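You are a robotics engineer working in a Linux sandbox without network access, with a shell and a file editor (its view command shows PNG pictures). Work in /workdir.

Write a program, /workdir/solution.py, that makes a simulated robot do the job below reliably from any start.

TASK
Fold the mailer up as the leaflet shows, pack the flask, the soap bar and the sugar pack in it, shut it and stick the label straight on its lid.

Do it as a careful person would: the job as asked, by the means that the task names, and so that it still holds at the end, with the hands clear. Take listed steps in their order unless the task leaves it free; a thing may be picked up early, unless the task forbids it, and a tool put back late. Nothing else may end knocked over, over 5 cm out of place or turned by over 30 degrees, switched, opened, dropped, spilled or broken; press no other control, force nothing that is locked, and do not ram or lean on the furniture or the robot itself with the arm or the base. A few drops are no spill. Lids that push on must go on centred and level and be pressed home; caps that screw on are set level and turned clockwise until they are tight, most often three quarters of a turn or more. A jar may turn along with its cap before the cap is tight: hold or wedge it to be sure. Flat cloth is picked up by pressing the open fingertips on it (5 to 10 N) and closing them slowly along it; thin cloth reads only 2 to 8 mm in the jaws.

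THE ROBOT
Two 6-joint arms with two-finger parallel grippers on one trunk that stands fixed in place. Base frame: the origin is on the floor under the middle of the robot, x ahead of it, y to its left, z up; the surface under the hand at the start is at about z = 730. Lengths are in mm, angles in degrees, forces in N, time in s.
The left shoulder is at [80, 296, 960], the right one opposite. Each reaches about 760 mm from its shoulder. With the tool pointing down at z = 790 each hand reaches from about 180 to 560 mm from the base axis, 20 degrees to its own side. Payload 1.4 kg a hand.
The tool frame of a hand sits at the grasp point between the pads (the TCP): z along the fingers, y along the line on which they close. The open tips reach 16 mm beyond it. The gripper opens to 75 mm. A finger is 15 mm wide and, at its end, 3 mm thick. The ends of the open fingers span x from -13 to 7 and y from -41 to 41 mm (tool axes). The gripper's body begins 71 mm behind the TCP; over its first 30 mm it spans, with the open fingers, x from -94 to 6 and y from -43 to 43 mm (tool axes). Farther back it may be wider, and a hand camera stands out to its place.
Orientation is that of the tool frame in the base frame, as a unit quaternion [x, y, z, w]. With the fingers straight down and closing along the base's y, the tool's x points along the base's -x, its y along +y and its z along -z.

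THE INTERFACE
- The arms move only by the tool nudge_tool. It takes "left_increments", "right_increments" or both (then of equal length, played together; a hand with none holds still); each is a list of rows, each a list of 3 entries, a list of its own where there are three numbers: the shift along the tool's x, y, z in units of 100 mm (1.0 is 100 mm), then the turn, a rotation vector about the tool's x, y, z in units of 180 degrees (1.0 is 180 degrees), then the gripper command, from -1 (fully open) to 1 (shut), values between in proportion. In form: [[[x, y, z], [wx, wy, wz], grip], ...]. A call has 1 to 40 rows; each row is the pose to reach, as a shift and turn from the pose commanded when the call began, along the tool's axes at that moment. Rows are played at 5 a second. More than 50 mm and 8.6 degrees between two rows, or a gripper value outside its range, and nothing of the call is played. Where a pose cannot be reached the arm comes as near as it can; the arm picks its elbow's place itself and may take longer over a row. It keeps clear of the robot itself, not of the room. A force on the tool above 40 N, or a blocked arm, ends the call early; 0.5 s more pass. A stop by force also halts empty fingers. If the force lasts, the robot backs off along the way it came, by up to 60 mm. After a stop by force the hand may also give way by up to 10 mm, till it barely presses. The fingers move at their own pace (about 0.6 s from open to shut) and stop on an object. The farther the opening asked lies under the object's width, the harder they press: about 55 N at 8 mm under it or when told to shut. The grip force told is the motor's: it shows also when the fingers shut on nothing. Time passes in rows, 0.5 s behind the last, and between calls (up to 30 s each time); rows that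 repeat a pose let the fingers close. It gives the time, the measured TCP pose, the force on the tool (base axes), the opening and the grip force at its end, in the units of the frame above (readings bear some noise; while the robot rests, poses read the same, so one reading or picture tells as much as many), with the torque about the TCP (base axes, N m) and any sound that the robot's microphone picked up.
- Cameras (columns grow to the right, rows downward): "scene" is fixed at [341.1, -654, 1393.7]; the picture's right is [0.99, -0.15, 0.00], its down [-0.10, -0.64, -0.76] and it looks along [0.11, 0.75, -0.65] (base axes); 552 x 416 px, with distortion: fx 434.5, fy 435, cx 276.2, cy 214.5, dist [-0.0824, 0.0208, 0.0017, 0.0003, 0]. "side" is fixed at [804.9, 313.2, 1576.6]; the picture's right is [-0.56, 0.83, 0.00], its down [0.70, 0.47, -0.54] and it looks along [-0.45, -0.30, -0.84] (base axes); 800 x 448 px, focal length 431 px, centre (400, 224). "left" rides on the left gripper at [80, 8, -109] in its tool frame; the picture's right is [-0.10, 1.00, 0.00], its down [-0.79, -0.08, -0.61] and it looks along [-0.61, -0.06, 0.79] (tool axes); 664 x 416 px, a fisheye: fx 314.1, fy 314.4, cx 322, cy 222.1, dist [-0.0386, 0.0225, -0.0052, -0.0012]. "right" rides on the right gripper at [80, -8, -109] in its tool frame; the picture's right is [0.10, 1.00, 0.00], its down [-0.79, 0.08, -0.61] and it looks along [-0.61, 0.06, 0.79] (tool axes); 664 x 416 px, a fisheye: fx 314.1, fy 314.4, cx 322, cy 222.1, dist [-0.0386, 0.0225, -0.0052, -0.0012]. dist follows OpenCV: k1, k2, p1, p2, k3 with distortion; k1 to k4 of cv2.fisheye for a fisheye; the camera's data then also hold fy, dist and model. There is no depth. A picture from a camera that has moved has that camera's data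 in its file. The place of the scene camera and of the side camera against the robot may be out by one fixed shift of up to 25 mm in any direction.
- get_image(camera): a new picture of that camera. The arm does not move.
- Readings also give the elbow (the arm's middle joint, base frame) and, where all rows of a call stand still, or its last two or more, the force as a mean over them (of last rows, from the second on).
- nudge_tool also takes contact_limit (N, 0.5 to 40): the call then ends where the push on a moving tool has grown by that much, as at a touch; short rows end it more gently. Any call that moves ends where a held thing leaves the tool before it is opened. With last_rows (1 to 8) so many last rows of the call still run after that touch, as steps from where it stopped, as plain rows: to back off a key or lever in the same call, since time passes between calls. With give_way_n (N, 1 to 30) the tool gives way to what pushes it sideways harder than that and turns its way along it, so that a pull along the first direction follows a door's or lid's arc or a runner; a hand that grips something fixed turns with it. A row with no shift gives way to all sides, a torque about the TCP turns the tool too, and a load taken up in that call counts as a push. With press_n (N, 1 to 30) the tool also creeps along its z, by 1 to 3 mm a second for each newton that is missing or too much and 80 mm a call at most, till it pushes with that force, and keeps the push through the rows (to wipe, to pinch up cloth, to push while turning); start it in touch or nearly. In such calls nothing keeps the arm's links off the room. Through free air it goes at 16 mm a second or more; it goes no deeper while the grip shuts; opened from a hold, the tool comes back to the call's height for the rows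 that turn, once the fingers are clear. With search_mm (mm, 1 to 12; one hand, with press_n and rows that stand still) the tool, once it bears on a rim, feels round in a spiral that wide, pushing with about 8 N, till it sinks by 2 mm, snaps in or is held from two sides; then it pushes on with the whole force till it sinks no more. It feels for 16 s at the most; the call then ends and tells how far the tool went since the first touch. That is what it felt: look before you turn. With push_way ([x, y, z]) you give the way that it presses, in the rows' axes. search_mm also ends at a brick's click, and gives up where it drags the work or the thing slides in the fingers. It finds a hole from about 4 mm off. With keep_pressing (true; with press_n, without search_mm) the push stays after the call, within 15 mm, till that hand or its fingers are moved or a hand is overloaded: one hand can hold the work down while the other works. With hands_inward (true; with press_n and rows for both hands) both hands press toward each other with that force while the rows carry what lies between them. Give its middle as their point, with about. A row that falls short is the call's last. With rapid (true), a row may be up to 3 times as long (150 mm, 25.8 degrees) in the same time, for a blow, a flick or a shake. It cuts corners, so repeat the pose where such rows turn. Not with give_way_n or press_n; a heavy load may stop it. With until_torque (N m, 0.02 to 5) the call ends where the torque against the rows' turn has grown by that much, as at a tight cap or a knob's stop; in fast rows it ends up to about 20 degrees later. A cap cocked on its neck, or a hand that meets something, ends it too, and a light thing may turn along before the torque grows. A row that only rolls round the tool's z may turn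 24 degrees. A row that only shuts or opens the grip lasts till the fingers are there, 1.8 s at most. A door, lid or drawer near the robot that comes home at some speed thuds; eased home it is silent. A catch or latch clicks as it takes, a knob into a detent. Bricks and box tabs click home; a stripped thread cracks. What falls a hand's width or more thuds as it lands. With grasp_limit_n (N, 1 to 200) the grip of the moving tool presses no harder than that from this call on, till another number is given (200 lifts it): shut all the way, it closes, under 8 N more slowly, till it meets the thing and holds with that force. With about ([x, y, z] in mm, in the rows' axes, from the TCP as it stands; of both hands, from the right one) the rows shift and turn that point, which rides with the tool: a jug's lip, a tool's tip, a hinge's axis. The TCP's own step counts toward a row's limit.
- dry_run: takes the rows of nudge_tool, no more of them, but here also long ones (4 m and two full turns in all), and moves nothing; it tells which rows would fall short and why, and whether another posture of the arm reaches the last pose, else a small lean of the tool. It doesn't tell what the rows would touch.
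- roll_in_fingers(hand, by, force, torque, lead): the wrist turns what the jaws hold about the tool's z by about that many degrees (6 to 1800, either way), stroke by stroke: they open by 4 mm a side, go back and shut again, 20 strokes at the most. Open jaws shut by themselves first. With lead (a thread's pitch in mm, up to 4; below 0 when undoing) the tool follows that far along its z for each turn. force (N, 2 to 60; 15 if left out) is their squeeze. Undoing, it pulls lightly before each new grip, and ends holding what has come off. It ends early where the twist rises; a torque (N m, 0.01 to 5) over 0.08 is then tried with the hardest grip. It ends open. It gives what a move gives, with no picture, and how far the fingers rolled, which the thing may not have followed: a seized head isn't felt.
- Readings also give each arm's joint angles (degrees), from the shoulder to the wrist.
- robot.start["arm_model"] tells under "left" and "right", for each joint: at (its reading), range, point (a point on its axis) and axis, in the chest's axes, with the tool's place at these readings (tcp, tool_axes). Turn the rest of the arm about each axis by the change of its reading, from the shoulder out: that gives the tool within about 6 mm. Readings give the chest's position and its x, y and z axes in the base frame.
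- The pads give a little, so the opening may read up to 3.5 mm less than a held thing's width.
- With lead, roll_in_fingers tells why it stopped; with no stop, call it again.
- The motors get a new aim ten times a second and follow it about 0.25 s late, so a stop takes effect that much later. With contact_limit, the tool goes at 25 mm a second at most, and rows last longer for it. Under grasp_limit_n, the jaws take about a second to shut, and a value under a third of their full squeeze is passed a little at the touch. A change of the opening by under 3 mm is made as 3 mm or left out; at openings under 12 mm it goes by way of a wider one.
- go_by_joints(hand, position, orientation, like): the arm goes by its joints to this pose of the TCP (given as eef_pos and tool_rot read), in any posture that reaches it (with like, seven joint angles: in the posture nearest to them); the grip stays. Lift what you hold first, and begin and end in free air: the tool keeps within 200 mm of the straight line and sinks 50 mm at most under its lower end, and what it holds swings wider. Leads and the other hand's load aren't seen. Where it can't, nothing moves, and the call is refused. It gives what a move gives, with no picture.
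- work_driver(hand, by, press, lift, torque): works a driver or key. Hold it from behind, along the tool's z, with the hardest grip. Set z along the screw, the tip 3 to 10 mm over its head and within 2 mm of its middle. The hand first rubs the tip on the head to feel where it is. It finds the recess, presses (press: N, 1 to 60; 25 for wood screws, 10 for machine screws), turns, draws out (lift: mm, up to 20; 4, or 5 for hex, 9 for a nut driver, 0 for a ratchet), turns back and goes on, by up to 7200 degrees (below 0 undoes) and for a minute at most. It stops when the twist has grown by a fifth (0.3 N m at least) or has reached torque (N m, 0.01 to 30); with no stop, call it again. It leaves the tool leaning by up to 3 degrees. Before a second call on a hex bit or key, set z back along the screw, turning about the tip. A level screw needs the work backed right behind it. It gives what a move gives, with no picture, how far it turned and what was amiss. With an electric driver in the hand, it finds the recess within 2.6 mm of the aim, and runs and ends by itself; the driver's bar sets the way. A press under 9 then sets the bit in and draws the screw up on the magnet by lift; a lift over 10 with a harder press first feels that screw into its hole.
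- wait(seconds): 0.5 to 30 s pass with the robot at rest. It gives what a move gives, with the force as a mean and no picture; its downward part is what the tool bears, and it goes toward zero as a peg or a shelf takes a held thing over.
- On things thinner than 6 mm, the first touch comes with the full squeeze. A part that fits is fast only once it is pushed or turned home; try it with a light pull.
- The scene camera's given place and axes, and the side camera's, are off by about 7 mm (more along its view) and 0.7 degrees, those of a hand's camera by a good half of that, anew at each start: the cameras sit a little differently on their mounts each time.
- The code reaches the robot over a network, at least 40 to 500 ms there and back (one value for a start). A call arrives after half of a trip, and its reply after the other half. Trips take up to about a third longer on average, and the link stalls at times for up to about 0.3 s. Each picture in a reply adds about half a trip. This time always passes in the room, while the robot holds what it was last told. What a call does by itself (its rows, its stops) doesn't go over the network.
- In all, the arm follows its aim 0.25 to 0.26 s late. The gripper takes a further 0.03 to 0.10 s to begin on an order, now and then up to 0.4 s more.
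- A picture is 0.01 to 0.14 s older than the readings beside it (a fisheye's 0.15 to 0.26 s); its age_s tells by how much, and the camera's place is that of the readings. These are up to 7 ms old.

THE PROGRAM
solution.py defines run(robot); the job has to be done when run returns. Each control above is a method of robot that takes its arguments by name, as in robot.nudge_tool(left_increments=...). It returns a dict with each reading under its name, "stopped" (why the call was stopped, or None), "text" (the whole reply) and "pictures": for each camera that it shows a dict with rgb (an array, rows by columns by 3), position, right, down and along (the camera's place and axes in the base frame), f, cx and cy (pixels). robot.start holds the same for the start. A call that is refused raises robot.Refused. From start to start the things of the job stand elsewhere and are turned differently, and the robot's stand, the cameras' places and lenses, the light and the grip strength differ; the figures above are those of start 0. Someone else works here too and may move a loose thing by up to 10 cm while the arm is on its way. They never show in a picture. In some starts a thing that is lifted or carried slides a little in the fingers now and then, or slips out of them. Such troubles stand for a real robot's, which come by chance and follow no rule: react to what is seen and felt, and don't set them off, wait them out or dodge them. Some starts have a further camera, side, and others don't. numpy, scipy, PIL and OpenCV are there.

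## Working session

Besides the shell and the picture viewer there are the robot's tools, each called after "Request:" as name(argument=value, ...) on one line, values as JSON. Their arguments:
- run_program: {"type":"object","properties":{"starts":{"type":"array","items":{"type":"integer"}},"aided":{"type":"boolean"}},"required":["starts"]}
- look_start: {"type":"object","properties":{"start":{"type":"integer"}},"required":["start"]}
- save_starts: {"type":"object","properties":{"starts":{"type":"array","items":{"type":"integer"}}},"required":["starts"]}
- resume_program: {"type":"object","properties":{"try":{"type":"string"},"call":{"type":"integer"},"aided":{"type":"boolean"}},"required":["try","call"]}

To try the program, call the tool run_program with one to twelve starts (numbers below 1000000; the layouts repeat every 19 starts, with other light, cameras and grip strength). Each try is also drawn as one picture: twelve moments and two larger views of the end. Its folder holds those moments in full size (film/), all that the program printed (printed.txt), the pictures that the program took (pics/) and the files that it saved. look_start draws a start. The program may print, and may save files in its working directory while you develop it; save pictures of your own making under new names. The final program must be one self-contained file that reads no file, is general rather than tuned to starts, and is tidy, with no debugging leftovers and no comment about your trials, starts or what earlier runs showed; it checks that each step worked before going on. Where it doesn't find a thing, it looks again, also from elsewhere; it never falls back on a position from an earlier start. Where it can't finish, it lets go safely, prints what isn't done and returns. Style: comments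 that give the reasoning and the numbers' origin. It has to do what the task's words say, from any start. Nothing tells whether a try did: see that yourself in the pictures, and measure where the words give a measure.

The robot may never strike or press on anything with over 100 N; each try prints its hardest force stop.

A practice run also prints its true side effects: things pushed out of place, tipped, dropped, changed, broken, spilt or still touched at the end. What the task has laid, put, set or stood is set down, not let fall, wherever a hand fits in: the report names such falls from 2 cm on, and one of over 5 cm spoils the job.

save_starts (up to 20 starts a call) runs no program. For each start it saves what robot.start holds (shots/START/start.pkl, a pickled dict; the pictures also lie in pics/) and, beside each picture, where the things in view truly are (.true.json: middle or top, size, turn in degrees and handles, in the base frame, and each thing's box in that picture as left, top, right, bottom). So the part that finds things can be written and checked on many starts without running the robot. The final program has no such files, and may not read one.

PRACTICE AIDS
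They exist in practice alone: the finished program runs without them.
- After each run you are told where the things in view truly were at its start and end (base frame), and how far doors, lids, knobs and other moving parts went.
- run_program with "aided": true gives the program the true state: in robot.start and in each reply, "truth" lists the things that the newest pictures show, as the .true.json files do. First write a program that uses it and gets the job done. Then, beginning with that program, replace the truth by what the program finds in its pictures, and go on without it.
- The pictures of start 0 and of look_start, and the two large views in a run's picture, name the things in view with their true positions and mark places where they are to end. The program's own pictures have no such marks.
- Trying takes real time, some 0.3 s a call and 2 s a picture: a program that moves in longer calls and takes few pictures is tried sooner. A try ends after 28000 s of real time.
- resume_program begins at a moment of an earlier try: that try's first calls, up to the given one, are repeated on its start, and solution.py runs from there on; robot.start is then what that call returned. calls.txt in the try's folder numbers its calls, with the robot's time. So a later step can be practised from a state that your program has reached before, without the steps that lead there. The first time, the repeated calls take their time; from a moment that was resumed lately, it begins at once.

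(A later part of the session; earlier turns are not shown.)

```bash
cd /workdir && cat src/fold.py
```

```text
# ---------------------------------------------------------------- folding

SIDES = {'left': -1, 'right': 1}        # the sign of the mailer's X
ROLLED = {'outer': 89.6, 'top': 80.4, 'inner': 98.9, 'front ear': 89.5, 'back ear': 89.5}


def sprung(peak):
    """The angle at which a crease comes to rest after it has been folded this far (measured on this card)."""
    return max(0.62 * (peak - 14), 0)


class Folder(Bot):
    """The steps that fold the blank."""

    def at(self, p, R, point=TIP):
        """The hand's pose with this point of the tool at p; p and R are in the mailer's frame."""
        return self.tracker.M @ pose(p, R) @ pose(-np.asarray(point, float))

    def dwell(self):
        """A crease takes its full set in about ten seconds."""
        self.read(self.robot.wait(seconds=12))

    def against(self, name, angles, spot, R):
        """The pose in which the shut fingers just touch a panel's outer face, their tips at this spot of it."""
        P = panel_poses(self.tracker.M, {**self.tracker.angles, **angles})[name]
        T = pose(apply(P, [*spot, 0]), self.tracker.M[:3, :3] @ R) @ pose(-TIP)
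        points = apply(inv(P) @ T, both(FINGER, 0))
        return pose(-points[inside(PANELS[name].outline, points), 2].max() * P[:3, 2]) @ T

    # ------------------------------------------------------------ one hand folds a panel that lies on the table

    def prise_pose(self, name, along, way, pitch, behind, tilt, opening, height=2):
        """The inner fingertip on the parent panel, `behind` the crease, with the hand tilted about it."""
        panel = PANELS[name]
        R = upright(np.degrees(np.arctan2(*way * panel.axis[1::-1])), pitch, way * tilt)
        tip = [5 if pitch else 0, -np.sign(R[:, 1] @ panel.out) * opening / 2, 16]
        return self.at(panel.at * [1, 1, 0] - behind * panel.out + along * panel.axis + height * UP, R, tip), tip

    def prise_plan(self, name, peak, tilt):
        """Where the inner finger stands, and the steps of one pass: tilt, jaw opening there, opening asked."""
        panel, rest = PANELS[name], max(self.tracker.angles[name], 0)
        length = ((panel.outline - panel.at[:2]) @ panel.out[:2]).max()
        # The jaws open 75 mm; 5 mm are left beside the edge. The panel stops where its edge meets the inner pad.
        behind = max(min(70 - length * cos(rest), length * cos(180 - peak + tilt) / cos(tilt) + 3), 7)
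        peak = min(peak, 180 + tilt - np.degrees(np.arccos(behind * cos(tilt) / length)))
        shut = (CARD + behind * sin(peak)) / sin(180 - peak + tilt)
        edge, high = behind + length * cos(rest), length * sin(rest)
        # Under about 36 degrees to the jaws' line the edge sticks to the pad and is lifted by the tilt alone;
        # beyond that it slides up the pad as the jaws close.
        if rest > 36:
            # The tilt comes before the closing: near the crease the outer tip would need so much force that the inner one slid.
            wide = behind * cos(tilt) + np.sqrt(max((0.7 * length) ** 2 - (behind * sin(tilt)) ** 2, 0))
            steps = [(0, min(edge, behind + 14), 0), (tilt, wide, 0), (tilt, shut, 0)]
        else:
            rise = min(high + behind * sin(tilt), length)
            slant = np.degrees(np.arcsin(rise / length))
            steps = [(0 if rest > 8 else -3, edge, 18), (tilt, behind * cos(tilt) + length * cos(slant) - 2, 14)]
            if slant > 38 and peak > tilt + slant:
                steps.append((tilt, shut, 0))
            else:
                peak = tilt + slant
        return behind, steps, peak

    # Tilt and pitch of the hand, and the best rating that they get: with less of either it takes more passes.
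    PRISES = {(45, 30): 1, (38, 30): 0.45, (38, 15): 0.35, (30, 30): 0.3, (30, 15): 0.2, (30, 0): 0.1}

    def prise_options(self, name):
        middle = (PANELS[name].outline @ PANELS[name].axis[:2]).mean()
        alongs = {'front': (55, -55, 85, -85, 28, -28), 'left inner': (0, 8, -8), 'right inner': (0, 8, -8)}
        return [(hand, along, way, pitch, tilt) for tilt, pitch in self.PRISES
                for hand in (HANDS[::-1] if 'right' in name else HANDS)
                for along in alongs.get(name, [np.sign(middle) * 86]) for way in (1, -1)]

    def rate_prise(self, name, peak, card, hand, along, way, pitch, tilt):
        worth = self.PRISES[tilt, pitch]
        if worth <= self.to_beat:
            return worth
        behind, steps, _ = self.prise_plan(name, peak, tilt)
        keys = []
        for angle, width, height in ((0, 75, 2), (*steps[-1][:2], 2), (0, 75, 80)):
            T, tip = self.prise_pose(name, along, way, pitch, behind, angle, width, height)
            keys.append((T, width, tip if height == 2 else None))
        return min(worth, self.rate(hand, keys, cards=[card] * 3))

    def prise(self, name, peak):
        """One pass: press the parent panel with one fingertip and bring the panel up with the other finger."""
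        card = self.card({name: 0})
        hand, along, way, pitch, tilt = self.choose(
            self.prise_options(name), lambda *option: self.rate_prise(name, peak, card, *option), f'the {name} panel')
        behind, steps, peak = self.prise_plan(name, peak, tilt)

        def place(*state):
            return self.prise_pose(name, along, way, pitch, behind, *state)

        self.park(other(hand))
        self.approach(hand, lambda: place(0, 75, 80)[0], 75)
        T, tip = place(steps[0][0], 75)
        self.creep(hand, T, 36 * UP)
        self.go(hand, T, push=PRESS, point=tip)
        for k, (angle, width, squeeze) in enumerate(steps):
            T, tip = place(angle, width)
            self.go(hand, T, opening=[width - squeeze], push=PRESS, point=tip, grasp_limit_n=14,
                    speed=10 if squeeze and k else 5, hold=1 if k else 5)
        self.dwell()
        T, tip = place(tilt / 2, 75)
        self.go(hand, place(tilt, max(width, 50))[0], T, opening=[max(width, 50), 75], push=PRESS / 2, point=tip, speed=8, hold=0)
        self.go(hand, place(10, 75, 10)[0], place(0, 75, 80)[0])
        self.look(hand, moved=8, changed={name: sprung(peak)})

    def fold_flat(self, name, least, peak):
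        """Fold a panel, pass by pass, till it stays at the least angle or more."""
        for _ in range(12):
            if self.tracker.angles[name] >= least:
                return
            self.prise(name, peak)
        raise Failure(f'the {name} panel does not stay up')

    # ------------------------------------------------------------ pinching a panel that stands

    def pinch_pose(self, name, spot, heading, flip, angles=None):
        """The pads on this spot of a panel, with the fingers pointing along this heading in the flat blank.
        Flip (1 or -1) picks the side of the camera."""
        P = panel_poses(self.tracker.M, {**self.tracker.angles, **(angles or {})})[name]
        y, z = np.array([0, 0, flip]), np.array([cos(heading), sin(heading), 0])
        return P @ pose([*spot, CARD / 2], np.array([np.cross(y, z), y, z]).T) @ pose([0, 0, -8])

    def pinch(self, hand, place, opening=40, force=55, back=65, aside=0, push=None):
        """Close the jaws on card at the pose that place() gives once the hand has had a look.
        For card that leans, they come in this far aside, along the mailer's X."""
        self.approach(hand, lambda: place() @ pose([0, 0, -back]), opening)
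        T = place()
        self.creep(hand, pose(aside * self.tracker.M[:3, 0]) @ T, -50 * T[:3, 2])
        if push is not None:
            self.go(hand, T, push=push / 3)
        self.go(hand, T, opening=[0], grasp_limit_n=force, speed=10, hold=4, push=push)
        self.check_hold(hand)

    def check_hold(self, hand):
        self.check(self.arms[hand].width > 1, f'the {hand} hand has no hold on the card')

    def let_go(self, hand, opening=35, back=65):
        T = self.here(hand)
        if self.arms[hand].push.any():
            self.go(hand, T)
        self.go(hand, T, opening=[opening], speed=10)
        self.go(hand, T @ pose([0, 0, -back]))

    def hold_front(self, holders, places, site=None):
        """Hold the front wall, and by it the mailer, with one of these hands, so far towards its own end.
        The hold has to fit at the site as well, if one is given. Returns the hand."""
        move = np.eye(4) if site is None else site @ inv(self.tracker.M)

        def place(hand, X, pitch):
            s = SIDES[hand]
            return self.pinch_pose('front', (s * X, -104), 90 + s * pitch, -s, {'front': max(self.tracker.angles['front'], 83)})

        def rating(*option):
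            T = place(*option)
            return self.rate(option[0], [(T, 40), (T @ pose([0, 0, -65]), 40), (move @ T, 35)], cards=[card, card, None])

        card = self.card()
        option = self.choose([(hand, X, pitch) for pitch in (34, 26, 18) for hand in holders for X in places], rating, 'the front wall')
        self.park(other(option[0]))
        self.pinch(option[0], lambda: place(*option))
        return option[0]

    def hold_ear(self, site):
        """Hold the blank by a back ear that stands, in a way that fits at the site as well. Returns the hand."""
        move, card = site @ inv(self.tracker.M), self.card()

        def place(hand, side, slant, flip):
            s = SIDES[side]
            return self.pinch_pose(side + ' back ear', (s * 136, 86), 90 + s * (90 + slant), flip * s)

        def rating(*option):
            T = place(*option)
            return self.rate(option[0], [(A @ T @ pose([0, 0, -back]), 40) for A in (np.eye(4), move) for back in (0, 65)],
                             cards=[card, card, None, None])

        options = [(hand, side, slant, flip) for flip in (1, -1) for slant in (0, -25, 25) for side in HANDS
                   for hand in (side, other(side)) if self.tracker.angles[side + ' back ear'] > 70]
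        if not options:
            raise Failure('the flat blank offers no hold')
        option = self.choose(options, rating, 'a back ear')
        self.park(other(option[0]))
        self.pinch(option[0], lambda: place(*option))
        return option[0]

    def fold_front_ear(self, side):
        """The shut fingers sweep the ear round. The wall is held, or it would tip inwards and jam the ear on the floor."""
        name, s = side + ' front ear', SIDES[side]

        def path(bearing, pitch, lean):
            R = rot('x', -lean) @ upright(-90 + s * bearing, pitch)
            return [self.against(name, {name: angle}, (s * 136, -98), R) for angle in (-25, 0, 25, 50, 75, 100, 125, 155, 185)]

        def rating(*option):
            poses = path(*option)
            return self.rate(side, [(T, 0) for T in poses[::2] + [pose(45 * UP) @ poses[0]]], self.posture(other(side)))

        option = self.choose([(bearing, pitch, lean) for lean in (0, 10) for pitch in (30, 15) for bearing in (90, 60, 120, 30)],
                             rating, f'the {name}')
        self.approach(side, lambda: pose(45 * UP) @ path(*option)[0], 0)
        poses = path(*option)
        self.go(side, poses[0], hold=0)
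        self.go(side, *poses[1:], speed=8, hold=15)
        self.go(side, *poses[-2:1:-1], pose(50 * UP) @ poses[2], speed=12)
        self.look(side, moved=3, changed={name: sprung(173)}, spread=3)

    def swing_side(self, side, X, opening, start, *stops):
        """Pinch a side's inner wall at this distance from the middle and lead the side through these sets of
        angles (outer wall, top strip, inner wall). Start gives the set at which it is taken."""
        chain, s = [f'{side} {part}' for part in ('outer', 'top', 'inner')], SIDES[side]

        def place(pitch, angles):
            return self.pinch_pose(chain[2], (s * X, 0), 90 + s * (90 - pitch), s, dict(zip(chain, angles)))

        def first(pitch):
            return place(pitch, start(*[self.tracker.angles[name] for name in chain]))

        def rating(pitch):
            keys = [(first(pitch) @ pose([0, 0, -80]), opening), (first(pitch), opening)] + [(place(pitch, stop), 3) for stop in stops]
            return self.rate(side, keys, self.posture(other(side)))

        pitch, = self.choose([(10,), (18,), (25,), (0,), (34,)], rating, f'the {side} side')
        self.pinch(side, lambda: first(pitch), opening, 55, 80)
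        last = start(*[self.tracker.angles[name] for name in chain])
        for stop in stops:
            self.go(side, *[place(pitch, row) for row in np.linspace(last, stop, 6)[1:]], speed=8, hold=8,
                    push=-5 * UP if stop[0] < 10 else None)
            last = stop
        self.let_go(side, opening, 80)

    def crease_side(self, side):
        """Swing a side up once, so that a finger can get under it. Then break the crease of the narrow top strip,
        which else stays straight while the soft one beside it takes the bend, and the tabs miss their slots."""
        chain = [f'{side} {part}' for part in ('outer', 'top', 'inner')]
        self.swing_side(side, 210, 30, lambda *rest: rest, (95, 0, 5), (45, 0, 15))
        self.look(side, moved=4, changed=dict(zip(chain, (37, 0, 39))), spread=3)
        # The pads now cover the inner wall and the strip, and 3 mm more; the table backs the outer wall.
        self.swing_side(side, 171, 44, lambda outer, top, inner: (outer, top + inner / 2, 0), (4, 105, 0), (85, 30, 0), (45, 45, 0))
        self.look(side, moved=4, changed=dict(zip(chain, (30, 52, 19))), spread=3)

    def raise_back(self, holder, site):
        """Swing the back wall up by its standing ears. A wrist turns through only half of the way, and the lid's
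        weight would tip the blank if it were let go, so the hands take turns. The holder stays."""
        for hand, start, end in ((other(holder), 0, 52), (holder, 46, 88)):
            s, name = SIDES[hand], hand + ' back ear'

            def place(slant, ear, angle):
                return self.pinch_pose(name, (s * 138, 86), 90 + s * (90 + slant), s, {name: ear, 'back': angle})

            def rating(slant, ear):
                T = place(slant, ear, start)
                return self.rate(hand, [(T @ pose([0, 0, -65]), 30), (T, 30), (place(slant, ear, end), 3)],
                                 self.posture(other(hand)), [self.card(), self.card(), self.card({'back': end})])

            grip = self.choose([(start + more, ear) for ear in (90, 86) for more in (0, -5, 5, -10)], rating, f'the {name}')
            self.pinch(hand, lambda: place(*grip, self.tracker.angles['back']), 36, aside=s * 45 * cos(self.tracker.angles[name]))
            if hand == holder:
                self.let_go(other(hand), 25)
            M, now = self.tracker.M, self.tracker.angles['back']
            goal = site if hand == holder else M
            self.go(hand, *[between(M, goal, t) @ inv(M) @ place(*grip, now + t * (end - now)) for t in np.linspace(0, 1, 7)[1:]],
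                    speed=8, push=-2 * UP)
            self.tracker.put(goal)
            self.look('scene', moved=10, changed={'back': end - 1, name: grip[1]}, spread=1.5)

    def side_pose(self, side, Y, Z, pitch):
        """The jaws astride the box's side, with their tips at this place."""
        return self.at([SIDES[side] * 100, Y, Z], upright(-90, pitch))

    def hold_back_ear(self, side):
        """Take over the back wall by this ear. The fingertips stand on the floor and keep the box from sliding."""
        def rating(pitch):
            T = self.side_pose(side, 16, 6, pitch)
            return self.rate(side, [(T @ pose([0, 0, -90]), 36), (T, 36)], self.posture(other(side)), [self.card()] * 2)

        pitch, = self.choose([(35,), (30,), (25,)], rating, f'the {side} back ear')
        self.pinch(side, lambda: self.side_pose(side, 16, 6, pitch), 36, back=90, aside=-6 * SIDES[side], push=-10 * UP)
        self.let_go(other(side), 30, 90)
        return pitch

    def draw_down(self, side, Y, pitch):
        """Take the ears' ends higher up and push them down to the floor, which draws the walls upright.
        Till then the ears hold the rolled side up."""
        self.go(side, self.here(side))
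        self.go(side, self.here(side), self.side_pose(side, Y, 26, pitch), opening=[26, 26], speed=8)
        self.go(side, self.here(side), opening=[0], speed=10, grasp_limit_n=16, hold=4)
        self.go(side, self.side_pose(side, Y, 14, pitch), push=-14 * UP, hold=6)

    # ------------------------------------------------------------ rolling a side

    # The two fingertips' way, as distance from the box's middle and height. The leading one stays on the middle of the
    # inner wall, leads it over the ears and folds it down; the other gets under the outer wall and pushes it upright.
    ROLL = (((183, 59), (215, 13)), ((128, 60), (160, 14)), ((118.5, 67.5), (146, 28)), ((108, 77), (134, 40)), ((87, 85), (117, 46)),
            ((71, 82), (101, 44)), ((62, 66), (102, 34)), ((70, 42), (106, 30)), ((86, 38), (106, 36)), ((99.9, 38), (100, 38)))

    def roll_path(self, side, pitch, Y):
        s, keys = SIDES[side], []
        for lead, trail in self.ROLL:
            across = np.subtract(trail, lead)
            lean = 90 - np.degrees(np.arctan2(across[0], -across[1]))
            X, Z = lead + across / 2
            keys.append((self.at([s * X, Y, Z], upright(-90, pitch, -s * lean)), float(np.linalg.norm(across))))
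        return keys

    def roll(self, side):
        def rating(*option):
            keys = self.roll_path(side, *option)
            return self.rate(side, [keys[k] for k in (1, 5, 7, 9)], self.posture(other(side)), [None] * 2 + [self.card({side + ' outer': 90})] * 2)

        option = self.choose([(30, -5), (20, -20), (35, 5)], rating, f'the {side} side')
        self.approach(side, lambda: self.roll_path(side, *option)[0][0] @ pose([0, 0, -25]), 75)
        self.clicks[side] = 0
        for k, (T, opening) in enumerate(self.roll_path(side, *option)):
            self.go(side, T, opening=[opening], speed=6, grasp_limit_n=200, push=-3 * UP if k > 5 else None)
        self.check(self.arms[side].width > 7.5, f'the {side} inner wall has not come down')     # three layers of card
        self.tracker.loosen(2, {f'{side} {part}': angle for part, angle in ROLLED.items()}, 1)
        self.go(side, self.here(side), opening=[7.5], hold=5)       # just so loose that the card can slide

    def press_tabs(self, side, forces=(8, 14, 20, 26)):
        """Push down, harder step by step, till the side's two tabs have clicked."""
        T = self.here(side)
        for force in forces:
            if self.clicks[side] < 2:
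                self.go(side, T, push=-force * UP, hold=5)
        self.go(side, T)

    def press_home(self, side):
        """Press on a rolled side's ridge with the shut fingers."""
        def place(bearing, lean, Z=66):
            return self.at([SIDES[side] * 99, -4, Z], upright(bearing, 0, lean * cos(bearing)))

        def rating(*option):
            return self.rate(side, [(place(*option), 0, TIP), (place(*option, 120), 0)], cards=[self.card()] * 2)

        option = self.choose([(bearing, lean) for lean in (8, 15) for bearing in (0, 180)], rating, f'the {side} ridge')
        self.approach(side, lambda: place(*option, 120), 0)
        self.creep(side, place(*option), 36 * UP)
        self.press_tabs(side, (8, 12, 16, 20, 25, 30))
        self.go(side, place(*option, 120))

    # ------------------------------------------------------------ the lid

    def lid_pose(self, spot, heading, flip, ahead=0):
        """As pinch_pose on the lid, but with the tips at the spot and the jaws' middle this far ahead of the card."""
        return self.pinch_pose('lid', spot, heading, flip) @ pose([0, flip * ahead, -8])

    def hold_lid(self, hand):
        """Pinch across a flat wing's crease, below the reach of the tuck flap."""
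        s = SIDES[hand]

        def place(height, slope, flip):
            return self.lid_pose((s * 74, height), 90 + s * (90 + slope), flip)

        def rating(*option):
            return self.rate(hand, [(place(*option) @ pose([0, 0, -85]), 40), (place(*option), 40)], cards=[self.card()] * 2)

        option = self.choose([(160, 25, s), (168, 25, -s), (160, 15, s), (168, 40, -s)], rating, 'the lid')
        self.park(other(hand))
        self.pinch(hand, lambda: place(*option), back=85)

    # The front fingertip's way over a flap: how far beyond the crease and ahead of the lid it is (mm),
    # and its push in these two directions (N). The creases take about 0.3 and 0.1 N m.
    TUCK = ((70, 30, 0, 0), (38, 30, 0, 0), (25, 36, 0, 0), (10, 39, -2, 0), (0, 40, -4.5, 0), (-5, 40, -5.5, 0))
    WING = ((72, -18, 0, 0), (40, -18, 0, 0), (35, 20, -1.3, 2.2), (20, 35, -2.2, 1.3), (0, 40, -2.5, 0), (-20, 35, -2.2, -1.3), (-38, 35, 0, 0))

    def fold_flap(self, hand, name, grips, way, peak=None):
        """One finger pushes a flap over and the jaws slide astride the fold; closing, they bring it to the peak angle.
        A grip is the place along the crease, and the fingers' heading and flip."""
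        panel, width, depth = PANELS[name], 44, 38

        def place(along, heading, flip, beyond, ahead, opening=width):
            slope = abs(np.tan(np.radians(heading))) if 'wing' in name else 0      # a wing is too narrow to be crossed aslant
            spot = panel.at + beyond * panel.out + (along + slope * beyond) * np.abs(panel.axis)
            return self.lid_pose(spot[:2], heading, flip, ahead - opening / 2)

        def rating(*grip):
            return self.rate(hand, [(place(*grip, *way[k][:2]), width) for k in (0, 1, -1)], self.posture(other(hand)),
                             [self.card()] * 2 + [self.card({name: 140})])

        grip = self.choose(grips, rating, f'the {name}')
        self.approach(hand, lambda: place(*grip, *way[0][:2]), width)
        lid = panel_poses(self.tracker.M, self.tracker.angles)['lid'][:3, :3]
        for beyond, ahead, outwards, forwards in way[1:]:
            self.go(hand, place(*grip, beyond, ahead), speed=6, push=lid @ (outwards * panel.out + forwards * UP))
        if peak:
            shut = CARD + depth * np.tan(np.radians(180 - peak))
            self.go(hand, place(*grip, -depth, shut - CARD / 2, shut), opening=[shut], speed=5, grasp_limit_n=200, hold=4)
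        self.dwell()
        if peak:
            self.go(hand, place(*grip, -30, 65, 75), place(*grip, 25, 65, 75), opening=[75, 75], speed=8)
        else:
            self.go(hand, place(*grip, 20, 38), place(*grip, 60, 34), speed=8)

    def turn_tuck(self, hand):
        """A push from behind would move the soft arms sooner than this long crease, so the flap is first turned in a pinch."""
        s = SIDES[hand]

        def place(pitch, angle):
            return self.pinch_pose('tuck', (s * 50, 275), -90 - s * pitch, s, {'tuck': angle})

        def rating(pitch):
            return self.rate(hand, [(place(pitch, 0) @ pose([0, 0, -65]), 40), (place(pitch, 80), 3)], self.posture(other(hand)))

        pitch, = self.choose([(55,), (45,), (35,)], rating, 'the tuck flap')
        self.pinch(hand, lambda: place(pitch, self.tracker.angles['tuck']))
        self.go(hand, *[place(pitch, angle) for angle in np.linspace(self.tracker.angles['tuck'], 80, 5)[1:]], speed=8)
        self.dwell()
        self.go(hand, place(pitch, 62), place(pitch, 46), speed=8)
        self.let_go(hand)
        self.look(hand, moved=4, changed={'tuck': 46})

    def fold_tuck(self, hand):
        s = SIDES[hand]
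        self.fold_flap(hand, 'tuck', [(s * 50, -90 - s * pitch, s) for pitch in (40, 50, 60)], self.TUCK)
        self.look(hand, moved=4, changed={'tuck': 60, 'lid': 0})

    def fold_wing(self, side):
        s = SIDES[side]
        self.fold_flap(side, side + ' wing', [(Y, 90 + s * (90 + slope), flip * s) for Y, slope, flip in
                                              ((170, 10, 1), (175, 20, 1), (180, 33, 1), (180, 18, -1), (180, 33, -1))], self.WING, 162)
        self.look(side, moved=4, changed={side + ' wing': 94, 'lid': 0})

    # The angles of lid and tuck flap, the hand's lean towards the front, its opening, and its push to the back and upwards (N).
    NIP = ((12, 64, 0, 54, -0.7, -1), (23, 72, 0, 54, -0.3, -1.8), (24, 86, -4, 54, 1.2, -3.4), (21, 98, -8, 54, 2, -4.6),
           (18, 110, -12, 54, 2.7, -6), (18, 112, -12, 40, 2.7, -6))
    SHUT = ((20, 112, -12, 40, 0.8, -3.5), (32, 112, -2, 40, 1, -3), (45, 112, 11, 40, 1.1, -2.6), (58, 112, 24, 40, 1.2, -2.4),
            (68, 112, 32, 40, 1.2, -2.2))

    def shut(self, hand):
        """Only the tuck flap's spring keeps the lid shut, so it is folded no further than it must be to pass the front wall.
        One fingertip pushes it down, the jaws nip the fold, and so they lead it into the box."""
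        s = SIDES[hand]

        def place(pitch, lid, tuck, lean, opening):
            R = rot('x', lean) @ upright(-90 + s * 90, pitch)
            tip = [5, -np.sign(R[1, 1]) * opening / 2, 16]
            flap = panel_poses(np.eye(4), {'back': 90, 'lid': lid, 'tuck': tuck})['tuck']
            return self.at(apply(flap, [0, PANELS['tuck'].at[1] + 36, 0]), R, tip), opening, tip

        def first(pitch):
            return place(pitch, self.tracker.angles['lid'], self.tracker.angles['tuck'], 0, 54)[0]

        def rating(pitch):
            return self.rate(hand, [(pose(30 * UP) @ first(pitch), 54)] + [place(pitch, *step[:4])[:2] for step in self.SHUT[::2]])

        pitch, = self.choose([(20,), (30,), (40,), (50,)], rating, 'the lid')
        self.approach(hand, lambda: pose(30 * UP) @ first(pitch), 54)
        self.creep(hand, first(pitch), 30 * UP)
        for *state, back, up in self.NIP + self.SHUT:
            T, opening, tip = place(pitch, *state)
            self.go(hand, T, opening=[opening], speed=6, push=self.tracker.M[:3, :3] @ [0, back, up], point=tip, grasp_limit_n=200)
        for angle, lean, opening, force in ((70, 30, 60, 2.5), (73, -10, 60, 3), (90, -10, 60, 5), (90, -10, 60, 10)):
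            R = rot('x', lean) @ upright(-90 + s * 90, pitch)
            tip = [5, np.sign(R[1, 1]) * opening / 2, 16]
            lid = panel_poses(np.eye(4), {'back': 90, 'lid': angle})['lid']
            self.go(hand, self.at(apply(lid, [0, PANELS['tuck'].at[1] - 34, 0]), R, tip), opening=[opening], speed=6, push=-force * UP, point=tip)
        self.dwell()
        self.go(hand, self.here(hand))
        self.go(hand, pose(90 * UP) @ self.here(hand))
        self.look(hand, 'scene', moved=8, changed={'lid': 88, 'tuck': 89})
```

```bash
cd /workdir && cat src/bot.py
```

```text
# ---------------------------------------------------------------- moving

UP = np.array([0, 0, 1.0])
PRESS = -12.5 * UP      # N; with the card's friction of 0.35 it holds the blank against the creases' 3 N
LEVERS = (8, 8, 7, 5, 4, 2.5)       # about how far the hand moves (mm) for a degree of each joint


class Stopped(Failure):
    """The robot ended a move early."""


def other(hand):
    return HANDS[hand == 'left']


def span(a, b):
    """About how far the hand moves between two sets of joint angles."""
    return np.abs((b - a) * LEVERS).max()


def route(arm, start, end, free):
    """Stops in joint space with free legs between them: straight, or over the top, or else
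    where two trees of random steps meet that grow from both ends."""
    def moved(q, shift, turn=(0, 0, 0)):
        return arm.solve(pose(shift) @ arm.true_pose(q, 0) @ twist([0, 0, 0, *turn]))

    over = [[moved(q, by * UP) for q in ends] for by in (40, 90, 150) for ends in ([start], [end], [start, end])]
    for ways in [[]] + over:
        stops = [start, *ways, end]
        if all(arm.leeway(q) > 0 for q in ways) and all(map(free, stops, stops[1:])):
            return stops
    chance, trees = np.random.default_rng(0), ([[start]], [[end]])
    for k in range(1200):
        mine, theirs = trees[k % 2], trees[1 - k % 2]
        path = mine[chance.integers(len(mine))]
        q = moved(path[-1], chance.normal(25 * UP, 50), chance.normal(0, 12, 3))
        if arm.leeway(q) > 0 and free(path[-1], q):
            mine.append(path + [q])
            rest = min(theirs, key=lambda one: span(one[-1], q))
            if free(q, rest[-1]):
                return (mine[-1] + rest[::-1])[::-1 if k % 2 else 1]
    raise Failure(f'the {arm.hand} hand finds no free way')


class Bot:
    """Moves the hands along true poses, making up for the arms' errors, softness and friction."""
    to_beat = -np.inf       # while options are compared, a rating under this need not be worked out in full

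    def __init__(self, robot):
        self.robot = robot
        self.arms = {hand: Arm(robot.start, hand) for hand in HANDS}
        self.tracker = Tracker(self.arms)
        self.things = {}            # name: Block
        self.gains = {}             # each camera's white balance
        self.clicks = dict.fromkeys(HANDS, 0)       # heard while this hand moved
        self.read(robot.start)

    def read(self, reply):
        self.reply = reply
        for arm in self.arms.values():
            arm.take_reading(reply)

    def check(self, condition, trouble):
        if not condition:
            raise Failure(trouble)

    def anchor(self, hand):
        """Rows count from the robot's last command, which is not known at the start or after a stop.
        A move by the joints, to where the hand already is, sets it."""
        arm = self.arms[hand]
        T = arm.read_pose(arm.goal)
        self.robot.go_by_joints(hand=hand, position=T[:3, 3].tolist(), like=np.insert(arm.goal, 2, 0).tolist(),
                                orientation=Rotation.from_matrix(T[:3, :3]).as_quat().tolist())
        arm.told, arm.adrift = arm.goal, False
        self.read(self.robot.wait(seconds=0.5))

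    def picture(self, name, data=None):
        picture = Picture(name, data or self.robot.get_image(camera=name)['pictures'][name])
        if name in HANDS:
            picture.q, picture.way = self.arms[name].q, self.arms[name].way
        picture.T = self.tracker.camera(picture)[0]
        picture.colour = picture.rgb * self.gains.get(name, np.float32(1))
        picture.covered = np.zeros(picture.rgb.shape[:2], np.uint8)
        for arm in self.arms.values():
            draw_arm(picture.covered, picture, arm)
        return picture

    def glance(self, *names, moved=0, changed=None, spread=8):
        """Take pictures and bring the mailer's state up to date. Returns how many edge points fit."""
        pictures = [self.picture(name) for name in names]
        self.tracker.loosen(moved, changed or {}, spread)
        return self.tracker.update(pictures, changed or ())

    def look(self, *names, moved=2, **creases):
        """As glance; where the mailer is not as expected, all cameras search for it."""
        self.check(self.glance(*names, moved=moved, **creases) or self.glance('scene', *HANDS, moved=20, **creases),
                   'the mailer cannot be made out')

    def send(self, hand, table, **options):
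        """Play rows of commanded joint angles and opening, split where they pass the robot's 50 mm and 8.6 degrees."""
        arm = self.arms[hand]
        table = np.vstack([[*arm.told, arm.opening], table])
        poses = [arm.read_pose(row[:6]) for row in table]
        parts = [int(np.divide(gap(A, B), (45, 7.5)).max()) + 1 for A, B in zip(poses, poses[1:])]
        at = np.concatenate([i + np.arange(1, n + 1) / n for i, n in enumerate(parts)])
        table = np.array([np.interp(at, np.arange(len(table)), column) for column in table.T]).T
        back, rows = inv(poses[0]), []
        for row in table[:40]:
            step = untwist(back @ arm.read_pose(row[:6]))
            rows.append([(step[:3] / 100).tolist(), (step[3:] / 180).tolist(), 1 - row[6] / 37.5])
        self.read(self.robot.nudge_tool(**{hand + '_increments': rows}, **options))
        self.clicks[hand] += str(self.reply.get('heard')).count('click')
        stopped = self.reply['stopped'] or ''
        number = re.search(r'row (\d+)', stopped)
        done = int(number[1]) if number else len(rows)
        arm.told, arm.opening = table[done - 1, :6], float(table[done - 1, 6])
        if stopped or 'out of reach' in self.reply['text']:
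            idle = self.arms[other(hand)]
            kept = [*idle.told, idle.opening]
            for one in (arm, idle) if stopped else (arm,):
                one.told, one.adrift = one.q, True      # the robot now holds the poses that it has got to
            # Card that slides along the pads also counts as a thing that has left the tool.
            if len(arm.load) or 'left the tool' not in stopped:
                arm.goal, arm.push, idle.push = arm.q, np.zeros(6), np.zeros(6)
                raise Stopped(f'the {hand} hand was stopped ({stopped or "out of reach"})')
            if idle.push.any():
                self.send(idle.hand, [kept])
            done -= 1
        if done < len(table):
            self.send(hand, table[done:], **options)

    def follow(self, hand, joints, openings, push=None, point=TIP, hold=2, **options):
        """Run through these joint angles, each command ahead by the joint's friction lag. The joints are
        springs, so a push (N, at this point of the tool) is made by commanding them further still."""
        arm = self.arms[hand]
        commands, reached = [], arm.q
        for k, q in enumerate(joints):
            way = np.clip((q - reached) / 0.15, -1, 1)
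            reached = np.where(np.abs(way) == 1, q, reached)
            share = min((k + 1) / min(len(joints), 4), 1)
            wanted = np.zeros(6) if push is None else arm.give(q, np.asarray(push, float), point)
            command = q + way * np.where(way > 0, arm.lag[1], arm.lag[0]) + (1 - share) * arm.push + share * wanted
            commands.append(np.clip(command, arm.range[:, 0] + 0.5, arm.range[:, 1] - 0.5))
        arm.goal, arm.push = joints[-1], wanted
        table = np.c_[commands, np.clip(openings, 0, 75)]
        self.send(hand, np.vstack([table] + [table[-1:]] * hold), **options)

    def here(self, hand):
        return self.arms[hand].true_pose(self.arms[hand].goal, 0)

    def go(self, hand, *path, opening=None, speed=20, **options):
        """Lead the hand through these poses in straight lines; speed is in mm per row (5 rows a second).
        The opening is one value, set at once, or a list with a value for each pose."""
        arm = self.arms[hand]
        path = [self.here(hand), *path]
        opening = arm.opening if opening is None else opening
        stops = [opening] * len(path) if np.isscalar(opening) else [arm.opening, *opening]
        joints, openings = [], []
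        for A, B, a, b in zip(path, path[1:], stops, stops[1:]):
            length, angle = gap(A, B)
            count = int(max(length / speed, abs(b - a) / speed, angle / min(5, speed / 2))) + 1
            if len(path) == 2 and (arm.push.any() or options.get('push') is not None):
                count = max(count, 4)
            for t in np.arange(1, count + 1) / count:
                joints.append(arm.solve(between(A, B, t)))
                openings.append(a + t * (b - a))
        worst = min(joints, key=arm.leeway)
        if arm.leeway(worst) < -2:
            raise Failure(f'the {hand} hand cannot reach that far (joints {worst.round()})')
        self.follow(hand, joints, openings, **options)

    def creep(self, hand, T, back):
        """Come to a pose in two equal legs from `back` away; the first shows how far each joint trails here."""
        arm = self.arms[hand]
        self.go(hand, pose(back) @ T, hold=0)
        before = arm.goal
        self.go(hand, pose(np.divide(back, 2)) @ T, speed=6)
        for j in np.flatnonzero(np.abs(arm.goal - before) > 0.4):
            forward = arm.goal[j] > before[j]
            arm.lag[int(forward), j] = np.clip((arm.told[j] - arm.q[j]) * (1 if forward else -1), 0.2, 2)
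        self.go(hand, T, speed=6)

    # ------------------------------------------------------------ keeping clear

    def posture(self, hand, T=None, opening=None, tip=None):
        """An arm's balls, as commanded and as they truly are: now, or with its hand at T and, if a tip
        is given, pressing down with it."""
        arm = self.arms[hand]
        if T is None:
            return balls(arm, arm.told, arm.opening), placed(arm, arm.goal, arm.opening)[1]
        q = arm.solve(T, 0)
        read, true = placed(arm, q, opening, T)
        return read if tip is None else balls(arm, q + arm.give(q, PRESS, tip), opening), true

    def spare(self, body, beside=None, card=None, touching=False, but=()):
        """The room (mm) that an arm has beyond what it needs: from the robot's stand, the table, the things
        on it, the other arm (beside) and the card (a k-d tree). Touching lets the fingers off the last and the table."""
        read, true = body
        free = true[2 * len(ROUGH_FINGER):] if touching else true
        room = [np.maximum(read[:, 0] - PLATFORM[0], read[:, 2] - PLATFORM[1]) - read[:, 3], free[:, 2] - free[:, 3] - TABLE - 8]
        room += [thing.distance(true[:, :3]) - true[:, 3] - 8 for name, thing in self.things.items() if name not in but]
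        if beside is not None:
            room += [distance(read, beside[0]) - GUARD, distance(true, beside[1]) - 15]
        if card is not None:
            room.append(card.query(free[:, :3], distance_upper_bound=120)[0] - free[:, 3] - (4 if touching else 12))
        return min(np.min(r) for r in room)

    def card(self, angles=None, M=None):
        return cKDTree(card_points(self.tracker.M if M is None else M, {**self.tracker.angles, **(angles or {})}))

    def clearance(self, M):
        """How far the card would be from feeder and leaflet, with the mailer at this pose."""
        points = card_points(M, self.tracker.angles)
        return min([np.inf] + [thing.distance(points).min() for name, thing in self.things.items() if name not in ITEMS])

    def rate(self, hand, keys, beside=None, cards=None, but=()):
        """How well a hand fits these poses and openings: 1 with room to spare, below 0 not at all."""
        arm = self.arms[hand]
        worst = min(1, *[(arm.leeway(arm.solve(key[0], 0)) - 1.5) / 10 for key in keys])
        for key, card in zip(keys, cards or [None] * len(keys)):
            if worst > self.to_beat:
                worst = min(worst, self.spare(self.posture(hand, *key), beside, card, True, but) / 15)
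        return worst

    def best(self, options, rating):
        """The first option that rates well, or else the best one; and its rating."""
        best, self.to_beat = options[0], -np.inf
        for option in options:
            score = rating(*option)
            if score > self.to_beat:
                best, self.to_beat = option, score
            if score > 0.7:
                break
        score, self.to_beat = self.to_beat, -np.inf
        return best, score

    def choose(self, options, rating, what):
        option, score = self.best(options, rating)
        self.check(score > -0.3, f'no hand can get at {what}')
        return option

    def travel(self, hand, T, opening=None, speed=30):
        """Go to T through free air, by the joints, round whatever is in the way."""
        arm = self.arms[hand]
        if arm.adrift:
            self.anchor(hand)
        opening = arm.opening if opening is None else opening
        start, end = arm.goal, arm.solve(T)
        if arm.leeway(end) < -2:
            raise Failure(f'the {hand} hand cannot reach that far (joints {end.round()})')
        beside, card, wide = self.posture(other(hand)), self.card(), max(opening, arm.opening)

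        def spare(q):
            return self.spare(placed(arm, q, wide), beside, card)

        def steps(a, b, size):
            return np.linspace(a, b, int(span(a, b) / size) + 2)[1:]

        def free(a, b):
            # Where the hand starts or ends close to something, the way must lead straight off it.
            return all(spare(q) > min(0, *[room + 0.2 * span(q, at) for at, room in ends]) - 2 for q in steps(a, b, 15))

        ends = [(q, spare(q)) for q in (start, end)]
        stops = route(arm, start, end, free)
        joints = np.vstack([steps(a, b, speed) for a, b in zip(stops, stops[1:])])
        self.follow(hand, list(joints), [opening] * len(joints))

    def approach(self, hand, place, opening=None):
        """Travel to the pose that place() gives and have a look; once more if the mailer has moved meanwhile."""
        for _ in range(3):
            T = place()
            self.travel(hand, T, opening)
            self.look(hand)
            if gap(T, place())[0] < 15:
                return
        raise Failure('the mailer does not keep still')

    def park(self, hand):
        T = pose([310, 380 if hand == 'left' else -380, 970], DOWN)
        if gap(T, self.arms[hand].true_pose())[0] > 30:
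            self.travel(hand, T)

    # ------------------------------------------------------------ getting one's bearings

    # Poses of the left hand (the right one's mirror them) from which it looks at the blank: x, y from the blank,
    # height, and bearing, pitch and lean. They work each joint through the range in which it is used later.
    VIEWS = ((330, 60, 210, 180, 0, 0), (450, 220, 150, 90, 25, 0), (330, 130, 140, 180, 10, 40), (340, 60, 130, 100, 25, 30),
             (400, 40, 130, 220, -10, 0), (330, 90, 130, 180, 20, -20), (420, 200, 140, 80, 0, -20))

    def find_mailer(self):
        """Find the blank, and measure each arm's errors on it."""
        for hand in HANDS:
            self.park(hand)
        score, M = max((find_blank(self.picture(name)) for name in ('scene', *HANDS)), key=lambda found: found[0])
        if score < 0.3:
            raise Failure('the flat mailer is not to be seen')
        self.tracker.put(M)
        self.first_look('scene')
        for hand, s in zip(HANDS, (1, -1)):
            good = 0
            for x, y, z, bearing, pitch, lean in self.VIEWS:
                T = pose([x, s * (y + np.clip(s * self.tracker.M[1, 3], 0, 120)), TABLE + z], upright(s * bearing, pitch, s * lean))
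                if self.rate(hand, [(T, 75)]) > 0:
                    self.travel(hand, T, 75)
                    good += bool(self.glance(hand) if good > 2 else self.first_look(hand))
            if good < 3:
                raise Failure(f'the {hand} camera does not make out the mailer')
            self.park(hand)

    def first_look(self, name):
        """A look from a camera whose place is so uncertain that the blank has to be searched for."""
        picture = self.picture(name)
        score, M = find_blank(picture)
        off = gap(M, self.tracker.M) if score else (np.inf, 0)
        if off[0] < 120 and off[1] < 15:
            picture.T = self.tracker.M @ inv(M) @ picture.T
            self.gains[name] = white_balance(picture, card_points(self.tracker.M, {}))
            picture.colour = picture.rgb * self.gains[name]
        return self.tracker.observe(picture)
```

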